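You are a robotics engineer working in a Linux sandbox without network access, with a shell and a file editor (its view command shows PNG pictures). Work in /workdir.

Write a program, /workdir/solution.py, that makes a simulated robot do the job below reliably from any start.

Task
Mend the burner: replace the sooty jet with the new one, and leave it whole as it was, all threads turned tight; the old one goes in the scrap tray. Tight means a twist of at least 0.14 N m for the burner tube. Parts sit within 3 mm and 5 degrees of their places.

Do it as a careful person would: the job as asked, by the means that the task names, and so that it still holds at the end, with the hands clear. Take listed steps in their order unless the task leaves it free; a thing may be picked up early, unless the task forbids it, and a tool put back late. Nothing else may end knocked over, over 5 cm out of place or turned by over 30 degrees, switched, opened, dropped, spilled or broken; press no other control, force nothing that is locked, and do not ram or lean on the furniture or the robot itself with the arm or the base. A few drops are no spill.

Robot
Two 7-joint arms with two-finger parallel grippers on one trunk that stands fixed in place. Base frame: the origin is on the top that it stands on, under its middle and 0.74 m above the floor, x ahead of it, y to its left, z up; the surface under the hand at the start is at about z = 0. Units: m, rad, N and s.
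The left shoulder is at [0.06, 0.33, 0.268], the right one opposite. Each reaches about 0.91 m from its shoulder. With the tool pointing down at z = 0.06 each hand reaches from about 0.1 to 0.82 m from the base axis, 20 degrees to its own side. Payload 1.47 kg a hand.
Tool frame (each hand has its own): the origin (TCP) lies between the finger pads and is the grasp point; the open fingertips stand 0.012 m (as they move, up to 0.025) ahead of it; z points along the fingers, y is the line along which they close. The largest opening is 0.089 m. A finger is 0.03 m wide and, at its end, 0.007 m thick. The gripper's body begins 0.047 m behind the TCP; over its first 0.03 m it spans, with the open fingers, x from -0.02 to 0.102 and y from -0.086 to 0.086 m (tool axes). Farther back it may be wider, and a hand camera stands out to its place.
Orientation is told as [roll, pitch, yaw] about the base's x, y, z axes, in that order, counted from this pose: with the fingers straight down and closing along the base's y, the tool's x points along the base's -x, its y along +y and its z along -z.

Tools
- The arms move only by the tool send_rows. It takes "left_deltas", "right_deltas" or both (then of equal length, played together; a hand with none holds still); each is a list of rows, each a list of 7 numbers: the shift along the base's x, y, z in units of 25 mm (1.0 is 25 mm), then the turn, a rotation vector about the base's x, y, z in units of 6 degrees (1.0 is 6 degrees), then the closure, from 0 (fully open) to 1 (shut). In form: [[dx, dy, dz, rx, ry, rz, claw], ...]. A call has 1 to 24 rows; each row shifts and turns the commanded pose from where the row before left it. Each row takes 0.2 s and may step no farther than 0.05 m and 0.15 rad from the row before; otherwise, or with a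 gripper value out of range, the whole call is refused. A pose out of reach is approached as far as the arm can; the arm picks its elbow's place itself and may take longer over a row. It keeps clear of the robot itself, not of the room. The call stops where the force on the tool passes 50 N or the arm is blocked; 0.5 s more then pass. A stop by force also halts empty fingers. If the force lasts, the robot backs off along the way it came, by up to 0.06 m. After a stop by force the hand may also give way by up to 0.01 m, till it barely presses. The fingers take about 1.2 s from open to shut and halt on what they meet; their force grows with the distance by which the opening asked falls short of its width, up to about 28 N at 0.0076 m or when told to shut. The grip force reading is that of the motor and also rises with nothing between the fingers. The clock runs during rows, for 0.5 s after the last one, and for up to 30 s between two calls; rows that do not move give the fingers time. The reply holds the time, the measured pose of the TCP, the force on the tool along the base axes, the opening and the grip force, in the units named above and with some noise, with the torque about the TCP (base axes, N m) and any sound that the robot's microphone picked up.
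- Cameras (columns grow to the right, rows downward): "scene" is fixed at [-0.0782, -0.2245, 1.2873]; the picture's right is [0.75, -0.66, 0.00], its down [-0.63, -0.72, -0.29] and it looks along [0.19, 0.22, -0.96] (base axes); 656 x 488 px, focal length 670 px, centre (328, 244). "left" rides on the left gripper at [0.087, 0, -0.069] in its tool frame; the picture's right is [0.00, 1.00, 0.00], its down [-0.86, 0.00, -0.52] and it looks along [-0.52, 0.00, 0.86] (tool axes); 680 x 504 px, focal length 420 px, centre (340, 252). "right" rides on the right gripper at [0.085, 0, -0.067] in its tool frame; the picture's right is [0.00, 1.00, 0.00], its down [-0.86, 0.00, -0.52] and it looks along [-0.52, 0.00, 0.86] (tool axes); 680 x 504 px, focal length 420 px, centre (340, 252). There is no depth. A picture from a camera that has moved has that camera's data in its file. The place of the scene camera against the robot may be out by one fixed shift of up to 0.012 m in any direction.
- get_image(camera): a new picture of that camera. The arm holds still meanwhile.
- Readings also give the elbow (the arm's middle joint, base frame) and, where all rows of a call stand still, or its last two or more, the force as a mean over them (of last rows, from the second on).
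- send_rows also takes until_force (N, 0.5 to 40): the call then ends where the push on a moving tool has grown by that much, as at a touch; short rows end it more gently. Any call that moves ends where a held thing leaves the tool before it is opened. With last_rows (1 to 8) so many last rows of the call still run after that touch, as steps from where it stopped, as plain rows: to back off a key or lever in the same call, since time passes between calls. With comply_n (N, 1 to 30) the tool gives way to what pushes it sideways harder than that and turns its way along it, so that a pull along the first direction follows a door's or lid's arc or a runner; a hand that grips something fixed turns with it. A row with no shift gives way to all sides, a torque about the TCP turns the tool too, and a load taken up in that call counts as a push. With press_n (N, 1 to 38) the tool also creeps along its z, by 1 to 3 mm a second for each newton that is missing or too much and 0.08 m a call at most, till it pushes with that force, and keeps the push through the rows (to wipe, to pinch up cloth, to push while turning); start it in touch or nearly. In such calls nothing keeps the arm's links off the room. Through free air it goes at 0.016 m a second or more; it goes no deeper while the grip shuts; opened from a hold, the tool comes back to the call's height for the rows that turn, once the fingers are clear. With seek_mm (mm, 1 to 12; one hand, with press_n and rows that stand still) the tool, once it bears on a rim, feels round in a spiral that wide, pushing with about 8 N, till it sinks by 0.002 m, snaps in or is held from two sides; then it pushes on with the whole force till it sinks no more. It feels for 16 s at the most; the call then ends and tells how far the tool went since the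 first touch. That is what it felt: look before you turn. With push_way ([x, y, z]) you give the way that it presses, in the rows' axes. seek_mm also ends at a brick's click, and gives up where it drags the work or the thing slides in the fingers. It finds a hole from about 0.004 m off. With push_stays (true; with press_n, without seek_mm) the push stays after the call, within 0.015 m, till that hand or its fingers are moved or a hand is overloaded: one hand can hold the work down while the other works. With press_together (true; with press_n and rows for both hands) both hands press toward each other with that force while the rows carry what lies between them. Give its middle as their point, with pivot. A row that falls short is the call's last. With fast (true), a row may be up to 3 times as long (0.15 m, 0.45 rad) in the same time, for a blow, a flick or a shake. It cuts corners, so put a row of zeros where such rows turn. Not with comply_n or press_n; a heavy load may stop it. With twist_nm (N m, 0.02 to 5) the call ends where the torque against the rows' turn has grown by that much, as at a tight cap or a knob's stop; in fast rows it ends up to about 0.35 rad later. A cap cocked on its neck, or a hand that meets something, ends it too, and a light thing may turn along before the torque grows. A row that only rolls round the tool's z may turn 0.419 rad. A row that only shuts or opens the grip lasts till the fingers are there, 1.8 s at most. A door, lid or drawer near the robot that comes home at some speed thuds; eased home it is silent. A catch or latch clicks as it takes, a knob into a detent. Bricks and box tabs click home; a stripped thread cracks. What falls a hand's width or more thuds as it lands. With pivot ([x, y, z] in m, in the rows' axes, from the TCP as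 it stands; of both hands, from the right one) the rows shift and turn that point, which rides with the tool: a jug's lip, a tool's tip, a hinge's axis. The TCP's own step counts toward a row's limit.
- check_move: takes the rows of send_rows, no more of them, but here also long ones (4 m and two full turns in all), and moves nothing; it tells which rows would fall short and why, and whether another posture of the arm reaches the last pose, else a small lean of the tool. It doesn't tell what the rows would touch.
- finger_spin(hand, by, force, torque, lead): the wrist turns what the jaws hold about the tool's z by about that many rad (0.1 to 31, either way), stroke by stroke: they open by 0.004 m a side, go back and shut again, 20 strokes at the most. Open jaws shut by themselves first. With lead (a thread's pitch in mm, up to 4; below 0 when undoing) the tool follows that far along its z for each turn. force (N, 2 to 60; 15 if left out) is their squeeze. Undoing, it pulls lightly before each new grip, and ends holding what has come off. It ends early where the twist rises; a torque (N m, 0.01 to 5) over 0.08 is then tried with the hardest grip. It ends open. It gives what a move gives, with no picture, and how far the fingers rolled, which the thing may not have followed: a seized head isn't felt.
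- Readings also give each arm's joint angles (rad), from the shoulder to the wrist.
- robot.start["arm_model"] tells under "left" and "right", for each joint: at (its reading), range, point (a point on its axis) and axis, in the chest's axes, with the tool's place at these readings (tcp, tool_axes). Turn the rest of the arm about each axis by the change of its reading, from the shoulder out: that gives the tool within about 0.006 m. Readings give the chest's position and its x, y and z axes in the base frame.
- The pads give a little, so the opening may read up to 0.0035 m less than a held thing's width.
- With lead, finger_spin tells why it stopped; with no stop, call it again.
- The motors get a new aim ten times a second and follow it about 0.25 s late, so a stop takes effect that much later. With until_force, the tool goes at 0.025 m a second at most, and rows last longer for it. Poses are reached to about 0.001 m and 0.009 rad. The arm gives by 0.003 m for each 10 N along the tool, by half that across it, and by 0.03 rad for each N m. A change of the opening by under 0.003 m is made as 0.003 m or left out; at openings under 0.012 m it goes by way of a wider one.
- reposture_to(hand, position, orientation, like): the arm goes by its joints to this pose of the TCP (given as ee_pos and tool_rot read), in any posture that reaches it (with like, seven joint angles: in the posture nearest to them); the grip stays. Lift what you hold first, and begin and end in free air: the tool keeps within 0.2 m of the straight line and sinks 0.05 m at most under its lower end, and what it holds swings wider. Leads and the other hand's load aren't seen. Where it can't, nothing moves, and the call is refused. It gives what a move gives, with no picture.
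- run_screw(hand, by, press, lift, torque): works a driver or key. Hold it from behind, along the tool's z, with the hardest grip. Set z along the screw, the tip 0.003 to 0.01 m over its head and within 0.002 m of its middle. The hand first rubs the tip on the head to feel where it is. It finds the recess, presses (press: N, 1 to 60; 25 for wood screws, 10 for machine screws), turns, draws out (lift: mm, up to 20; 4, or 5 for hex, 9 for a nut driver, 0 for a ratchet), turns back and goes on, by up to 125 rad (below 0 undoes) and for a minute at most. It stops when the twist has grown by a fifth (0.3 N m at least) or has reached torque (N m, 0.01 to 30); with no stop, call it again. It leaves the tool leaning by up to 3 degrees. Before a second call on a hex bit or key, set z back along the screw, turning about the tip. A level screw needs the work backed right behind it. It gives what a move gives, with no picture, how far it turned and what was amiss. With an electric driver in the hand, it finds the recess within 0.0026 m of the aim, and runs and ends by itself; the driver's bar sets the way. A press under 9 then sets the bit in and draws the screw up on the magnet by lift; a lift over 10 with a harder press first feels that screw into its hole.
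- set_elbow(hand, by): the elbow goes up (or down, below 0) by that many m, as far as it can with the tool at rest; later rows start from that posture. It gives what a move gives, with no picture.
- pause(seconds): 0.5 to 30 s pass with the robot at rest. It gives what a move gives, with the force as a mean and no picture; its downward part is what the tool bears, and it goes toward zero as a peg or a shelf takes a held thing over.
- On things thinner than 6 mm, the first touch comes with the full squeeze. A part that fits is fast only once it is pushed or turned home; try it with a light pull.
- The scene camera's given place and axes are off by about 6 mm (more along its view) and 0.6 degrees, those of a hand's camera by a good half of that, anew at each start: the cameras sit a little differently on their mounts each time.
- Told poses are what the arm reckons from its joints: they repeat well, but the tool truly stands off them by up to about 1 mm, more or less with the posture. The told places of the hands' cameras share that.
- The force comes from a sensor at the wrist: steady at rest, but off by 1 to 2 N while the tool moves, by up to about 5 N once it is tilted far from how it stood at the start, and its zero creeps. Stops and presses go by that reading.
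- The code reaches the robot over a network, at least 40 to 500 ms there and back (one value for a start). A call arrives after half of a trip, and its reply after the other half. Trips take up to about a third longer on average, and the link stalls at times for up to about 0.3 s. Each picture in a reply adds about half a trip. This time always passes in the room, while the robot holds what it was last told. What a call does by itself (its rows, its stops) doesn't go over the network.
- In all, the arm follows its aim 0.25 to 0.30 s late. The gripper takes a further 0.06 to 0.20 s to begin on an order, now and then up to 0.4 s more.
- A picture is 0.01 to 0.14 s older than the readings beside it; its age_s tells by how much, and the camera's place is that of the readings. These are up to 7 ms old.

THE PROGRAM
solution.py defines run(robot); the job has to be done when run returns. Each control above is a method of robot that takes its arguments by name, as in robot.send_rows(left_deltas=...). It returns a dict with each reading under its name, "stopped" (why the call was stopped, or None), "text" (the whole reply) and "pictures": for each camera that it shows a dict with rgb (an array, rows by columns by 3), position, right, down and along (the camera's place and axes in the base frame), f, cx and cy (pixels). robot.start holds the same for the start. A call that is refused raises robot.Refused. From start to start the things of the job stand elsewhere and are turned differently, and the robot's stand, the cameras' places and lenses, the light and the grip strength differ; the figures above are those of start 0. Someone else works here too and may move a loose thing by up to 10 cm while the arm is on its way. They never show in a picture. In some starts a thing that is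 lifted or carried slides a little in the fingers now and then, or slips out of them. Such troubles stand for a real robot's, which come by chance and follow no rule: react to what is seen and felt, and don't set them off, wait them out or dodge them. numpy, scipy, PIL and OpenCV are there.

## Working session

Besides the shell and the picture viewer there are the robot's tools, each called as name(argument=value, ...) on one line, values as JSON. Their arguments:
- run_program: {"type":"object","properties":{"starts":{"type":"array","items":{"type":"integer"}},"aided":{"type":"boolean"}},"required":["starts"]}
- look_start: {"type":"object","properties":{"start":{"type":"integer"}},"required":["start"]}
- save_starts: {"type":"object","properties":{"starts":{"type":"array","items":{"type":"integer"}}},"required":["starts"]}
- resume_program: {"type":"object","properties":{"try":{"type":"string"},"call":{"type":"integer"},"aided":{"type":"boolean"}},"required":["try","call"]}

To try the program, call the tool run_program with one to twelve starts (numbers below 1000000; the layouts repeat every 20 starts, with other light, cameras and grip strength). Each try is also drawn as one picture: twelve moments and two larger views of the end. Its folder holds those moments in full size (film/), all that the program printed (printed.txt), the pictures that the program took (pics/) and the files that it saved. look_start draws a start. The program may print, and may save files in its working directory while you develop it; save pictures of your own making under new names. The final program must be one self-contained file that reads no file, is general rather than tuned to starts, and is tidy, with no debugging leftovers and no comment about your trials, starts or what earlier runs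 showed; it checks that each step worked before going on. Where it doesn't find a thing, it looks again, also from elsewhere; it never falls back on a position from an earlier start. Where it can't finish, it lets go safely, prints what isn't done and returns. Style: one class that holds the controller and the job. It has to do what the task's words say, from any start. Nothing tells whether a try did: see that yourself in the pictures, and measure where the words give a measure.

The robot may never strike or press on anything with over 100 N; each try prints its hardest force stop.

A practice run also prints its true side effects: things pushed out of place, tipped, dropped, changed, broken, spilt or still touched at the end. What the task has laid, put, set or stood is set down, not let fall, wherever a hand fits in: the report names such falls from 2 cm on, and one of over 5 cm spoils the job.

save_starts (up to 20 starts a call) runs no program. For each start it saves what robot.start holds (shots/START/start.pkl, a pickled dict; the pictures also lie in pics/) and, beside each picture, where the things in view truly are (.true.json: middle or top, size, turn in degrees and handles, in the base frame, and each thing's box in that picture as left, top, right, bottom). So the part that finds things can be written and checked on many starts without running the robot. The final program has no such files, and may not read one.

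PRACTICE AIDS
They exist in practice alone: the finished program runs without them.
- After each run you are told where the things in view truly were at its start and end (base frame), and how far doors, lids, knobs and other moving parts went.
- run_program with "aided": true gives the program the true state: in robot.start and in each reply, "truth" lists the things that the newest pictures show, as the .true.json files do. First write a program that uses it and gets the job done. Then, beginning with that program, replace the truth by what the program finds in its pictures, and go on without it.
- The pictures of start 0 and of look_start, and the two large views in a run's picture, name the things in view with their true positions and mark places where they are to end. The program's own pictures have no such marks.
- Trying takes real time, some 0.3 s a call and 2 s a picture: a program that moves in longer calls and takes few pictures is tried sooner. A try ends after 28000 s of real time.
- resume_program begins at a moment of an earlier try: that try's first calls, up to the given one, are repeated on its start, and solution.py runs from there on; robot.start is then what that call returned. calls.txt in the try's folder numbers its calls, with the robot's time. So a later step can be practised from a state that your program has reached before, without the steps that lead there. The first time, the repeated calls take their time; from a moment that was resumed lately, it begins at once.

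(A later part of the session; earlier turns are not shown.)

```bash
cd /workdir; ls; wc -l src/*; cat src/a_geom.py src/b_vis.py
```

```text
dev
pics
runs
shots
solution.py
src
start0
  266 src/a_geom.py
  150 src/b_vis.py
   94 src/c_room.py
  161 src/d_find.py
  981 src/e_job.py
 1652 total
"""Mend the bench burner: take off wind shield and tube, swap the jet, and put it together again.

Lengths are in metres and angles in degrees. The pose of a part is [x, y, z, heading, pitch]: its
middle, and the direction from its foot to its top (pitch 90 stands, 0 lies, -90 is upside down).
The pose of a hand is [x, y, z, yaw, tilt]: with a positive tilt it leans toward its yaw and
carries its camera on top.
"""
import contextlib
import functools
import itertools

import cv2
import numpy as np
from scipy import ndimage
from scipy.optimize import least_squares
from scipy.spatial import cKDTree
from scipy.spatial.transform import Rotation

UP = np.array([0.0, 0.0, 1.0])
POINTING_DOWN = np.diag([-1.0, 1.0, -1.0])
FULL_OPENING = 0.0888
CAMERA = np.array([0.086, 0.0, -0.069])
SHOULDERS = {"left": np.array([0.06, 0.33]), "right": np.array([0.06, -0.33])}
UPPER_ARM, FOREARM, WRIST_RADIUS = 0.298, 0.351, 0.05


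# ---------------------------------------------------------------------------------------------
# Geometry

def wrap(angle, period=360.0):
    return (angle + period / 2) % period - period / 2


def toward(angle):
    return np.array([np.cos(np.radians(angle)), np.sin(np.radians(angle)), 0.0])


def unit(vector):
    return vector / (np.linalg.norm(vector) + 1e-9)


def bearing(vector):
    return np.degrees(np.arctan2(vector[1], vector[0]))


def apart(a, b):
    """Distance between two places as seen from above."""
    return np.hypot(a[0] - b[0], a[1] - b[1])


def hand_axes(pose):
    return Rotation.from_euler("yz", [pose[4], pose[3]], degrees=True).as_matrix() @ POINTING_DOWN


def part_axes(pose):
    side = toward(pose[3] + 90)
    axis = toward(pose[3]) * np.cos(np.radians(pose[4])) + UP * np.sin(np.radians(pose[4]))
    return np.column_stack([side, np.cross(axis, side), axis])


def turned(*profile, sides=36):
    """Corners of a convex body with the given (radius, height) profile in millimetres."""
    angles = np.linspace(0, 2 * np.pi, sides, endpoint=False)
    return np.vstack([np.column_stack([r * np.cos(angles), r * np.sin(angles), np.full(sides, z)])
                      for r, z in profile]) / 1000


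def rounded_square(half, corner, height):
    centres = itertools.product((corner - half, half - corner), (corner - half, half - corner), [height])
    return np.vstack([turned((corner, 0), sides=16) + np.array(centre) / 1000 for centre in centres])


JET = [turned((2.9, -15), (3.9, -13.3), (3.9, -5)), turned((6.9, -5), (6.9, 8), sides=6), turned((5.3, 8), (1.8, 15))]

# Every part as convex pieces about its middle.
SHAPES = {
    "burner": [turned((49, -38), (51.7, -36.3), (51.7, -26.7)), turned((38.1, -20.5), (38.1, 16.7), (33, 20)),
               turned((25.2, 25), (25.2, 25.2)), turned((10.7, 27), (10.7, 38))],
    "shield": [turned((27, -51), (27, 47)), turned((26.2, 47)), turned((26.2, -51))],
    "tube": [turned((14.5, -40), (15.5, -38.9), (15.5, -20)), turned((12.2, -20), (12.2, 24)),
             turned((14.1, 24), (14.1, 40.7))],
    "old jet": JET,
    "new jet": JET,
    "tray": [np.vstack([rounded_square(39, 5, -9), rounded_square(40.8, 7.5, 9)]), rounded_square(40, 8.5, 9)],
}
RADIUS = {name: max(np.hypot(*piece[:, :2].T).max() for piece in pieces) for name, pieces in SHAPES.items()}
HALF_LENGTH = {name: -np.vstack(pieces)[:, 2].min() for name, pieces in SHAPES.items()}

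# Height of each part's middle over the table when it sits in the burner.
SEAT = {"shield": 0.109, "tube": 0.104, "old jet": 0.081, "new jet": 0.081}
PARTS_BENEATH = {"shield": 2, "tube": 1, "old jet": 0, "new jet": 0}
THREAD_TURN = 1080

# For each part: the opening that clears it, the widths it may read in the fingers, how far the
# fingertips reach down a standing part, and how far off its middle a slanted hand takes a lying one.
JET_HANDLING = {"opening": 0.028, "widths": (0.009, 0.0155), "depth": 0.016, "toward top": 0.002}
HANDLING = {
    "shield": {"opening": 0.080, "widths": (0.049, 0.058), "depth": 0.046, "toward top": 0.022},
    "tube": {"opening": 0.046, "widths": (0.020, 0.034), "depth": 0.026, "toward top": 0.026},
    "old jet": JET_HANDLING,
    "new jet": JET_HANDLING,
}
JET_EXCESS = 0.017  # by which a jet is longer than it is wide


def placed(name, pose):
    axes = part_axes(pose)
    return [piece @ axes.T + pose[:3] for piece in SHAPES[name]]


def lies(pose):
    return abs(wrap(pose[4], 180)) < 45


def standing(name, place, heading=0.0):
    return np.array([place[0], place[1], HALF_LENGTH[name], heading, 90.0])


def seated(name, burner):
    return np.array([burner[0], burner[1], SEAT[name], 0.0, 90.0])


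def box(x0, x1, y0, y1, z0, z1, spacing=np.inf):
    """Points that fill a box; only its corners if no spacing is given."""
    lines = [np.linspace(a, b, max(2, int(abs(b - a) / spacing) + 2)) for a, b in ((x0, x1), (y0, y1), (z0, z1))]
    return np.array(list(itertools.product(*lines)))


def fingertip_reach(opening):
    """How far the fingertips stand ahead of the TCP; they swing on links 55 mm long."""
    return np.sqrt(0.055 ** 2 - (opening / 2 - 0.0089) ** 2) - 0.030


def finger_pieces(opening, margin=0.0, spacing=np.inf):
    """The two fingers as boxes in the tool frame."""
    tip, inner, wide = fingertip_reach(opening), opening / 2 - margin, 0.015 + margin
    steps = ((0.007, tip - 0.015, tip + margin), (0.016, tip - 0.038, tip - 0.015), (0.040, -0.06, tip - 0.038))
    return [box(-wide, wide, side * inner, side * (opening / 2 + thick + margin), back, front, spacing)
            for side in (1, -1) for thick, back, front in steps]


@functools.lru_cache
def hand_points(opening):
    """Points that fill fingers, gripper and camera, in the tool frame."""
    knuckle = 0.062 + 0.27 * opening
    return np.vstack(finger_pieces(opening, spacing=0.012) + [
        box(-0.02, 0.02, -knuckle, knuckle, -0.09, -0.047, 0.025),
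        box(-0.04, 0.04, -0.06, 0.06, -0.19, -0.065, 0.03),
        box(0.04, 0.11, -0.045, 0.045, -0.10, -0.045, 0.025)])


def wrist_middles(hand, pose):
    """Middles of the balls that cover the wrist, which stands off the tool's axis toward the raised elbow."""
    shoulder, along = np.append(SHOULDERS[hand], 0.268), hand_axes(pose)[:, 2]
    wrist = flange = pose[:3] - 0.247 * along
    for _ in range(2):
        span = np.linalg.norm(wrist - shoulder)
        outward = unit(wrist - shoulder)
        share = np.clip((UPPER_ARM ** 2 - FOREARM ** 2 + span ** 2) / (2 * span), -UPPER_ARM, UPPER_ARM)
        elbow = shoulder + share * outward + np.sqrt(UPPER_ARM ** 2 - share ** 2) * unit(UP - outward[2] * outward)
        aside = 0.076 * unit(elbow - wrist - (elbow - wrist) @ along * along)
        wrist = flange + aside
    play = 0.45 * np.cross(along, aside)
    return np.array([flange + 0.03 * along, wrist, wrist + 0.08 * unit(elbow - wrist),
                     flange + 0.9 * aside + play, flange + 0.9 * aside - play])


def crowding(pose):
    """By how much wrist and camera come nearer to the robot's own columns than its arms allow."""
    wrist, camera = pose[:3] + np.array([[0, 0, -0.247], CAMERA]) @ hand_axes(pose).T
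    columns = [(np.zeros(2), 0.09, 0.08)] + [(shoulder, 0.175, 0.14) for shoulder in SHOULDERS.values()]
    return sum(max(for_wrist - apart(wrist, column), for_camera - apart(camera, column), 0)
               for column, for_wrist, for_camera in columns)


def in_the_open(pose):
    """The pose, moved toward the middle of the table until the hand can turn without meeting the robot."""
    for place in np.linspace(pose[:2], [0.28, 0.0], 21):
        if np.hypot(*place) > 0.15 and all(apart(place, shoulder) > 0.23 for shoulder in SHOULDERS.values()):
            break
    return np.array([*place, *pose[2:]])


def neutral_yaw(hand, place):
    """The yaw at which the wrist is in the middle of its range of roll."""
    return bearing(np.asarray(place)[:2] - SHOULDERS[hand]) + 180


def unwound(hand, pose):
    """The same pose, its yaw counted so that the wrist reaches it without passing its stop."""
    neutral = neutral_yaw(hand, pose)
    return np.array([*pose[:3], neutral + wrap(pose[3] - neutral), pose[4]])


def raised(pose, height):
    return np.asarray(pose, float) + [0, 0, height, 0, 0]


def interpolate(corners, step, turn):
    """Poses from the first corner (left out) to the last, at most this step and turn apart."""
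    path = []
    for a, b in itertools.pairwise(corners):
        count = int(np.ceil(max(np.linalg.norm((b - a)[:3]) / step, np.linalg.norm((b - a)[3:]) / turn)))
        path += [a + (b - a) * (k + 1) / count for k in range(count)]
    return path or [corners[-1]]


def grasp_pose(name, part, yaw, tilt, shift=0.0):
    """Where the hand grips a standing part by its upper end, or a lying one, shifted toward its top."""
    axes, tip = hand_axes([0, 0, 0, yaw, tilt]), fingertip_reach(2 * RADIUS[name])
    if not lies(part):
        upward = part_axes(part)[:, 2] * np.sign(part[4])
        place = part[:3] + upward * (HALF_LENGTH[name] - HANDLING[name]["depth"]) - axes[:, 2] * tip
    else:
        slant = np.clip(tilt / 30, -1, 1)
        lowest = (part[:3] + toward(part[3]) * (shift + HANDLING[name]["toward top"] * abs(slant))
                  - UP * min(RADIUS[name] - 0.002, 0.016))
        place = lowest - axes @ [-0.015 * slant, 0, tip]
    return np.array([*place, yaw, tilt])


def crosswise(name, part, yaw):
    """The angle, 0 or 90, by which a jet lies across a hand of this yaw."""
    return 90.0 * ("jet" in name and lies(part) and abs(wrap(part[3] - yaw, 180)) > 60)


def opening_for(name, part, yaw):
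    return HANDLING[name]["opening"] + JET_EXCESS * crosswise(name, part, yaw) / 90


def grip_of(name, pose, part):
    """How a part sits in a hand.

    Its middle along the tool's x and z, its pitch with the hand upright, and its heading less the hand's yaw.
    """
    local, axis, across = (part[:3] - pose[:3]) @ hand_axes(pose), part_axes(part)[:, 2], crosswise(name, part, pose[3])
    pitch = np.degrees(np.arctan2(axis[2], axis @ toward(pose[3] + across)))
    return np.array([local[0], local[2], pitch + pose[4], across])


def carried(pose, grip):
    """The pose of a part that a hand holds."""
    return np.array([*(pose[:3] + hand_axes(pose) @ [grip[0], 0, grip[1]]), pose[3] + grip[3], grip[2] - pose[4]])


def holding(grip, middle, yaw, tilt):
    """The pose of a hand that holds its part's middle at the given point."""
    return np.array([*(middle[:3] - hand_axes([0, 0, 0, yaw, tilt]) @ [grip[0], 0, grip[1]]), yaw, tilt])


def aiming(point, distance, yaw, tilt):
    """The pose of a hand whose camera sees the point a little above the middle of its picture."""
    sight = np.array([-0.62, 0, 0.785])
    return np.array([*(point[:3] - hand_axes([0, 0, 0, yaw, tilt]) @ (CAMERA + distance * sight)), yaw, tilt])


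def distance_to_part(points, name, pose):
    """How near the points come to a part, its pieces taken as cylinders."""
    local = (points - pose[:3]) @ part_axes(pose)
    radial, least = np.hypot(local[:, 0], local[:, 1]), np.inf
    for piece in SHAPES[name]:
        beside = radial - np.hypot(piece[:, 0], piece[:, 1]).max()
        beyond = np.maximum(local[:, 2] - piece[:, 2].max(), piece[:, 2].min() - local[:, 2])
        least = min(least, np.where((beside > 0) & (beyond > 0), np.hypot(beside, beyond),
                                    np.maximum(beside, beyond)).min())
    return least

# ---------------------------------------------------------------------------------------------
# Pictures

def make_view(picture, mount, tool):
    """A camera picture, the place and axes of the tool that carried the camera, and the picture's edges."""
    view = {"told place": np.array(picture["position"], float),
            "told axes": np.array([picture["right"], picture["down"], picture["along"]], float),
            "f": picture["f"], "centre": np.array([picture["cx"], picture["cy"]], float), "tool": tool}
    correct_view(view, mount)
    return with_edges(view, picture["rgb"])


def with_edges(view, rgb):
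    rgb = cv2.GaussianBlur(np.asarray(rgb, np.float32), (0, 0), 1.0)
    light = cv2.blur(rgb.mean(2), (41, 41))[..., None] + 15
    slope = [cv2.Sobel(rgb, cv2.CV_32F, dx, 1 - dx, scale=1 / 8) / light for dx in (1, 0)]
    return {**view, "rgb": rgb, "slope": slope, "open": np.ones(rgb.shape[:2], np.uint8)}


def blocked(view, pieces):
    """The view without the pixels that these convex pieces cover."""
    mask = view["open"].copy()
    for piece in pieces:
        if ((piece - view["place"]) @ view["axes"][2]).min() > 0.01:
            cv2.fillConvexPoly(mask, cv2.convexHull(project(view, piece).astype(np.int32)), 0)
    return {**view, "open": mask}


def correct_view(view, mount):
    """Apply the camera's mounting error: a shift (mm) and a turn (mrad) in its own axes."""
    view["place"] = view["told place"] + mount[:3] @ view["told axes"] / 1000
    view["axes"] = Rotation.from_rotvec(mount[3:] / 1000).as_matrix().T @ view["told axes"]


def project(view, points):
    local = (points - view["place"]) @ view["axes"].T
    return view["centre"] + view["f"] * local[..., :2] / np.maximum(local[..., 2:], 0.01)


def lookup(image, pixels):
    """Values of an image at a 2-d array of pixels; zero outside it."""
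    return cv2.remap(image, pixels.astype(np.float32), None, cv2.INTER_LINEAR)


def outline(view, pieces, spacing=4.0):
    """Stations along the visible outlines of the pieces, and their normals in the picture.

    A station is given by two of the pieces' corners and the share of the first; see station_points.
    """
    firsts = np.cumsum([0] + [len(piece) for piece in pieces])
    stations, normals, nearer = [], [], []
    for index in np.argsort([np.linalg.norm(piece.mean(0) - view["place"]) for piece in pieces]):
        pixels = project(view, pieces[index])
        hull = cv2.convexHull(pixels.astype(np.float32), returnPoints=False)[:, 0]
        following = np.roll(hull, -1)
        sides = pixels[following] - pixels[hull]
        lengths = np.linalg.norm(sides, axis=1) + 1e-9
        outward = sides[:, ::-1] * [1, -1] / lengths[:, None]
        ends = np.cumsum(lengths)
        run = np.linspace(0, ends[-1], int(np.clip(ends[-1] / spacing, 16, 150)), endpoint=False)
        side = np.searchsorted(ends, run, side="right")
        share = (ends[side] - run) / lengths[side]
        at = pixels[following[side]] - share[:, None] * sides[side]
        seen = lookup(view["open"], at[None])[0] > 0
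        for other_normals, other_offsets in nearer:
            seen &= (at @ other_normals.T - other_offsets).max(1) > 1.0
        nearer.append((outward, (outward * pixels[hull]).sum(1)))
        stations.append(np.column_stack([hull[side] + firsts[index], following[side] + firsts[index], share])[seen])
        normals.append(outward[side][seen])
    return np.vstack(stations), np.vstack(normals)


def station_points(stations, pieces):
    corners, share = np.vstack(pieces), stations[:, 2:]
    return corners[stations[:, 0].astype(int)] * share + corners[stations[:, 1].astype(int)] * (1 - share)


def edge_strength(view, pixels, normals):
    """How strongly the picture changes across, rather than along, the outline (points x trials)."""
    gx, gy = (lookup(slope, pixels) for slope in view["slope"])
    nx, ny = normals[:, None, :1], normals[:, None, 1:]
    across, along = gx * nx + gy * ny, gy * nx - gx * ny
    return np.sqrt((across ** 2).mean(2)) - 0.8 * np.sqrt((along ** 2).mean(2))


def nearest_edges(view, points, normals, reach):
    """For each outline point the offset (px) to the likeliest edge along its normal, and a weight."""
    steps = np.arange(-reach - 1, reach + 1.5, 1.0)
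    pixels = project(view, points)[:, None] + steps[:, None] * normals[:, None]
    strength = edge_strength(view, pixels, normals)
    before, here, after = strength[:, :-2], strength[:, 1:-1], strength[:, 2:]
    merit = np.where((here >= before) & (here > after), np.clip((here - 0.008) / 0.03, 0, 1), 0)
    rows = np.arange(len(points))
    best = (merit * np.abs(here) ** 0.25 * np.exp(-(steps[1:-1] / reach) ** 2)).argmax(1)
    bend = (before - 2 * here + after)[rows, best]
    fine = np.clip(0.5 * (before - after)[rows, best] / np.minimum(bend, -1e-6), -0.5, 0.5)
    return steps[1:-1][best] + fine, merit[rows, best]


def fit(views, model, start, scales, reaches=(6, 4, 3, 2)):
    """Adjust the values that model(values) turns into pieces until their outlines lie on edges.

    scales: how far each value may plausibly be off. Returns the values and the share of the
    outline that found an edge.
    """
    start, scales = np.array(start, float), np.array(scales, float)
    spread = np.diag(scales)[scales > 0]
    steps, quality = np.zeros(len(spread)), 0.0
    for reach in reaches:
        pieces = model(start + steps @ spread)
        targets, matched = [], []
        for view in views:
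            stations, normals = outline(view, pieces)
            if len(stations) >= 8:
                points = station_points(stations, pieces)
                offsets, weights = nearest_edges(view, points, normals, reach)
                goals = (project(view, points) * normals).sum(1) + offsets
                targets.append((view, stations, normals, goals, weights))
                matched.append(weights * np.exp(-(offsets / 1.5) ** 2))
        if not targets:
            return start, 0.0
        quality = np.concatenate(matched).sum() / (sum(map(len, matched)) + 8)

        def misfit(trial):
            moved = model(start + trial @ spread)
            gaps = np.concatenate([weights * ((project(view, station_points(stations, moved)) * normals).sum(1) - goals)
                                   for view, stations, normals, goals, weights in targets])
            return np.concatenate([gaps / np.sqrt(np.hypot(1, 3 * gaps / reach)), trial])

        steps = least_squares(misfit, steps, max_nfev=5).x
    return start + steps @ spread, quality


def level_shifts(span, step):
    line = np.arange(-span, span + step / 2, step)
    return np.array([[x, y, 0] for x in line for y in line])


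def best_shift(views, pieces, shifts):
    """The shift at which the outline of the pieces meets most edges, and their share."""
    total, count = np.zeros(len(shifts)), 10.0
    for view in views:
        stations, normals = outline(view, pieces, spacing=6.0)
        if len(stations):
            points = station_points(stations, pieces)
            strength = edge_strength(view, project(view, points[:, None] + shifts), normals)
            total += np.clip(strength / 0.03, 0, 1).sum(0)
            count += len(points)
    return shifts[total.argmax()], total.max() / count
```

```bash
cd /workdir; cat src/c_room.py
```

```text
# ---------------------------------------------------------------------------------------------
# The table and what stands on it

CELL = 0.005
ROOM_CORNER = np.array([-0.10, -0.45, 0.0])
ROOM_CELLS = np.stack(np.meshgrid(np.arange(170), np.arange(200), [0], indexing="ij"), -1)[:, :, 0]
GROUND = ROOM_CORNER + CELL * ROOM_CELLS
LEVELS = 60

# Hue, its spread, and least saturation of the parts that have a colour.
COLOURS = {"burner": (3, 14, 0.35), "tray": (127, 25, 0.2), "new jet": (42, 10, 0.3), "tube": (42, 10, 0.3)}


def table_colour(views):
    return np.median(np.vstack([view["rgb"][::8, ::8][view["open"][::8, ::8] > 0] for view in views]), axis=0)


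def colour_mask(view, grey, name):
    hue, spread, least = COLOURS[name]
    hsv = cv2.cvtColor((view["rgb"] / grey).astype(np.float32), cv2.COLOR_RGB2HSV)
    return (np.clip(2 - 2 * np.abs(wrap(hsv[..., 0] - hue)) / spread, 0, 1)
            * np.clip((hsv[..., 1] - least) / 0.15, 0, 1) * (hsv[..., 2] > 0.25) * view["open"])


def smooth_regions(view, grey):
    """The smooth regions of a picture that have the table's colour, each with its own number."""
    rough = np.sqrt(sum(cv2.GaussianBlur(slope, (0, 0), 1.0).mean(2) ** 2 for slope in view["slope"]))
    hsv = cv2.cvtColor((view["rgb"] / grey).astype(np.float32), cv2.COLOR_RGB2HSV)
    smooth = (rough < 0.013) & (cv2.blur(hsv[..., 1], (5, 5)) < 0.2) & (view["open"] > 0)
    labels, _ = ndimage.label(ndimage.binary_erosion(smooth, iterations=3))
    kept = [label for label in np.flatnonzero(np.bincount(labels.ravel()) > 0.004 * labels.size)
            if 0.6 < np.median(hsv[..., 2][labels == label]) < 1.3]
    return labels * np.isin(labels, kept)


def bare_table(view, regions, known):
    """The pixels that show bare table: the wide regions, and small ones in front of ground known to be bare."""
    in_front = lookup(regions.astype(np.float32), project(view, GROUND))
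    table = [label for label in np.unique(regions)[1:] if (regions == label).mean() > 0.08
             or known[in_front == label].sum() > 0.97 * (in_front == label).sum()]
    return ndimage.binary_dilation(np.isin(regions, table), iterations=5).astype(np.uint8)


def carve_heights(views, grey):
    """For each cell of the table the height up to which no picture has shown it to be empty."""
    regions = [smooth_regions(view, grey) for view in views]
    heights = np.full(GROUND.shape[:2], LEVELS * CELL)
    for levels in ([0], CELL * np.arange(LEVELS)[::-1]):
        tables = [bare_table(view, found, heights == 0) for view, found in zip(views, regions)]
        for level in levels:
            empty = sum(lookup(table, project(view, GROUND + level * UP)) for view, table in zip(views, tables))
            heights[empty > 0] = level
    return heights


def footprints(parts):
    """The cells of the table that the parts cover, with their shadows."""
    cells = np.zeros(GROUND.shape[:2], np.uint8)
    for name, pose in parts.items():
        corners = (np.vstack(placed(name, pose)) - ROOM_CORNER)[:, [1, 0]] / CELL
        cv2.fillConvexPoly(cells, cv2.convexHull(np.round(corners).astype(np.int32)), 1)
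    return ndimage.binary_dilation(cells, np.ones((3, 3)), iterations=2)


def add_robot_stand(heights):
    """Enter the robot's trunk, which hides what is close round it, and the feet of its arms."""
    x, y = GROUND[..., 0], GROUND[..., 1]
    heights[(x < 0.075) & (np.abs(y) < 0.085)] = 0
    heights[np.hypot(x, y) < 0.05] = 0.045
    heights[(x < 0.035) & (np.abs(y) < 0.026)] = 0.13
    for shoulder in SHOULDERS.values():
        foot = np.hypot(x - shoulder[0], y - shoulder[1]) < 0.075
        heights[foot] = np.maximum(heights[foot], 0.03)


def peaks(score, count, least):
    """Places of the highest local maxima of a map over the table."""
    tops = np.argwhere((score == ndimage.maximum_filter(score, 7)) & (score > least))
    return [GROUND[i, j] for i, j in sorted(tops, key=lambda top: -score[tuple(top)])[:count]]


def blob_map(views, masks, height, radius):
    """How well the pictures agree that a masked blob of this radius is at each place and height."""
    total, seen = 0.0, 0.0
    for view, mask in zip(views, masks):
        pixels = project(view, GROUND + height * UP)
        size = radius * view["f"] / (view["place"][2] - height)
        small = cv2.resize(mask.astype(np.float32), None, fx=0.5, fy=0.5, interpolation=cv2.INTER_AREA)
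        blob = cv2.GaussianBlur(small, (0, 0), size / 3) - cv2.GaussianBlur(small, (0, 0), size)
        visible = lookup(view["open"], pixels)
        total, seen = total + np.sqrt(np.maximum(lookup(blob, pixels / 2), 0)) * visible, seen + visible
    return total / (seen + 0.5)
```

```bash
cd /workdir; cat src/d_find.py
```

```text
# ---------------------------------------------------------------------------------------------
# Recognising the parts

# Shield and tube have air holes near the foot: the radius of that band and where it begins and ends (mm).
AIR_HOLES = {"shield": (27.4, -42, -16), "tube": (12.2, -19, -5)}
FINGERTIPS_IN_CAMERA = np.array([0.0, 0.02, 0.107])


def burner_pieces(place, top):
    """The pieces of the burner that the outermost part on it leaves to be seen."""
    return placed("burner", standing("burner", place))[:{"shield": 2, "tube": 3}.get(top, 4)]


def whole_burner(place):
    return burner_pieces(place, "shield") + placed("shield", seated("shield", place))


def match_burner(views, guess, top, span):
    """The burner's pose within the span round the guess, and how well it fits."""
    if top:
        cover = [np.vstack([piece, piece + 0.006 * UP]) for piece in placed(top, seated(top, guess))]
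        views = [blocked(view, cover) for view in views]
    shift, _ = best_shift(views, burner_pieces(guess, top), level_shifts(span, max(0.001, span / 16)))
    return fit(views, lambda values: burner_pieces(values, top), guess + [*shift, 0, 0], [0.003, 0.003, 0, 0, 0])


def mount_from_fingertips(views):
    """The camera's mounting error as far as the wide open fingertips tell it."""
    median = np.median([view["rgb"] for view in views], axis=0).mean(2, keepdims=True).repeat(3, 2)
    view = with_edges(views[0], np.clip(median, 0.4 * np.median(median), 0.8 * np.median(median)))
    place, axes = view["tool"]
    tips = [box(-0.0147, 0.0147, side * 0.0446, side * 0.0523, -0.0046, 0.0104) @ axes.T + place for side in (1, -1)]
    correct_view(view, np.zeros(6))
    shifts = box(-0.012, 0.012, -0.012, 0.012, -0.018, 0.018, spacing=0.0012) @ view["axes"]
    shift = -1000 * view["axes"] @ best_shift([view], tips, shifts)[0]

    def model(mount):
        correct_view(view, mount)
        return tips

    return fit([view], model, [*shift, 0, 0, 0], [2, 2, 2, 0, 0, 6], (8, 6, 4, 3, 2))[0]


def calibrate(views, place, mount):
    """Fit the whole burner's place, and the camera's turn about the fingertips, to views from all round."""
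    views = [dict(view) for view in views if len(outline(view, whole_burner(place))[0]) > 60]

    def turned_mount(values):
        turn = np.array([*values[2:], 0])
        return mount + [*np.cross(FINGERTIPS_IN_CAMERA, turn), *turn]

    def model(values):
        for view in views:
            correct_view(view, turned_mount(values))
        return whole_burner(values)

    shift, _ = best_shift(views, model([*place[:2], 0, 0]), level_shifts(0.024, 0.0015))
    values, quality = fit(views, model, [*(place[:2] + shift[:2]), 0, 0], [0.003, 0.003, 5, 5], (8, 6, 4, 3, 2, 2))
    return standing("burner", values), turned_mount(values), quality


def rest_poses(name, place, floor=0.0):
    """The ways in which a part may have come to rest at a place."""
    if name == "burner":
        return [standing(name, place)]
    if name == "tray":
        return [standing(name, place, heading) for heading in range(0, 90, 10)]
    height = floor + (0.006 if "jet" in name else RADIUS[name])
    return [np.array([place[0], place[1], height, heading, 0.0]) for heading in range(0, 360, 15)] + [
        raised(standing(name, place), floor)]


def settled(name, pose):
    """The pose that a part takes when it is let go of on the table."""
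    if lies(pose):
        return rest_poses(name, pose)[0] + [0, 0, 0, bearing(part_axes(pose)[:, 2]), 0]
    return standing(name, pose, pose[3])


def askew_poses(name, burner):
    """The ways in which a part may have come to rest on the burner without being in its seat."""
    seat = seated(name, burner)
    if name == "shield":
        return [raised(seat, 0.005)] + [seat + [*(0.00045 * lean * toward(side) + 0.004 * UP), side, -lean]
                                        for side in range(0, 360, 30) for lean in (6, 12)]
    if name == "tube":
        return []
    return [np.array([*(seat[:2] + 0.018 * toward(side)[:2]), 0.069, side + turn, 0.0])
            for side in range(0, 360, 20) for turn in (60, 90, 120, -60, -90, -120)]


def match(views, name, guesses, span):
    """The best fitting pose within the span round the guesses, and how well it fits."""
    shifts, rough = level_shifts(span, max(0.001, span / 16)), []
    for guess in guesses:
        shift, share = best_shift(views, placed(name, guess), shifts)
        rough.append((share, guess + [*shift, 0, 0]))
    fits = []
    for _, pose in sorted(rough, key=lambda entry: -entry[0])[:4]:
        turns = name == "tray" or lies(pose)
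        fits.append(fit(views, lambda values: placed(name, values), pose, [0.003, 0.003, 0, 8 * turns, 0], (4, 3, 2, 2)))
    return max(fits, key=lambda entry: entry[1], default=(None, 0.0))


def brightness(view, points):
    """Relative brightness of the picture at a 2-d array of points, and where they are in view."""
    pixels = project(view, points)
    return np.log(lookup(view["rgb"], pixels).mean(2) + 10), lookup(view["open"], pixels) > 0


def vane_bearing(views, shield):
    """The direction of one of the three vanes in the top of a standing shield."""
    angles = np.arange(0, 360, 1.5)
    top = shield[:3] + UP * HALF_LENGTH["shield"]
    spokes = np.array([[top + radius * toward(angle) for radius in np.linspace(0.012, 0.024, 7)] for angle in angles])
    across = np.array([0.0022 * toward(angle + 90) for angle in angles])[:, None]
    ridge = np.zeros(len(angles))
    for view in views:
        (left, _), (middle, seen), (right, _) = (brightness(view, spokes + side * across) for side in (-1, 0, 1))
        ridge += (np.clip(middle - np.maximum(left, right), -0.1, 0.4) * seen).mean(1)
    return angles[ndimage.gaussian_filter1d(ridge.reshape(3, -1).sum(0), 1, mode="wrap").argmax()]


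def flipped(pose):
    return pose + [0, 0, 0, 180, 0] if lies(pose) else pose * [1, 1, 1, 1, -1]


def brass_share(views, grey, pose):
    """The share of a jet's place in the pictures that has the colour of brass."""
    brass, area = 0.0, 1.0
    for view in views:
        shape = np.zeros_like(view["open"])
        for piece in placed("new jet", pose):
            cv2.fillConvexPoly(shape, cv2.convexHull(np.round(project(view, piece) * 16).astype(np.int32)), 1, shift=4)
        brass, area = brass + (colour_mask(view, grey, "new jet") * shape).sum(), area + (view["open"] * shape).sum()
    return brass / area


def hole_evidence(views, name, pose):
    """How much the pictures show of air holes where a shield or tube in this pose has them."""
    radius, low, high = AIR_HOLES[name]
    axes = part_axes(pose)
    band = turned(*[(radius, z) for z in np.linspace(low, high, 12)], sides=90).reshape(12, 90, 3)
    points, outward = band @ axes.T + pose[:3], band * [1, 1, 0] @ axes.T * 1000 / radius
    total = 0.0
    for view in views:
        sight = view["place"] - points
        facing = (sight * outward).sum(2) > 0.3 * np.linalg.norm(sight, axis=2)
        light, seen = brightness(view, points)
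        total += (np.abs(light - np.median(light, axis=0)) * facing * seen.all(0)).sum()
    return total


def foot_down(views, name, pose):
    """The pose, turned end for end if the pictures show the foot of the part at its other end."""
    ends, evidence = zip(*(match(views, name, [end], 0.003) for end in (pose, flipped(pose))))
    if name in AIR_HOLES:
        evidence = [hole_evidence(views, name, end) for end in ends]
    return ends[int(evidence[1] > (evidence[0] if lies(pose) else 2 * evidence[0] + 1))]
```

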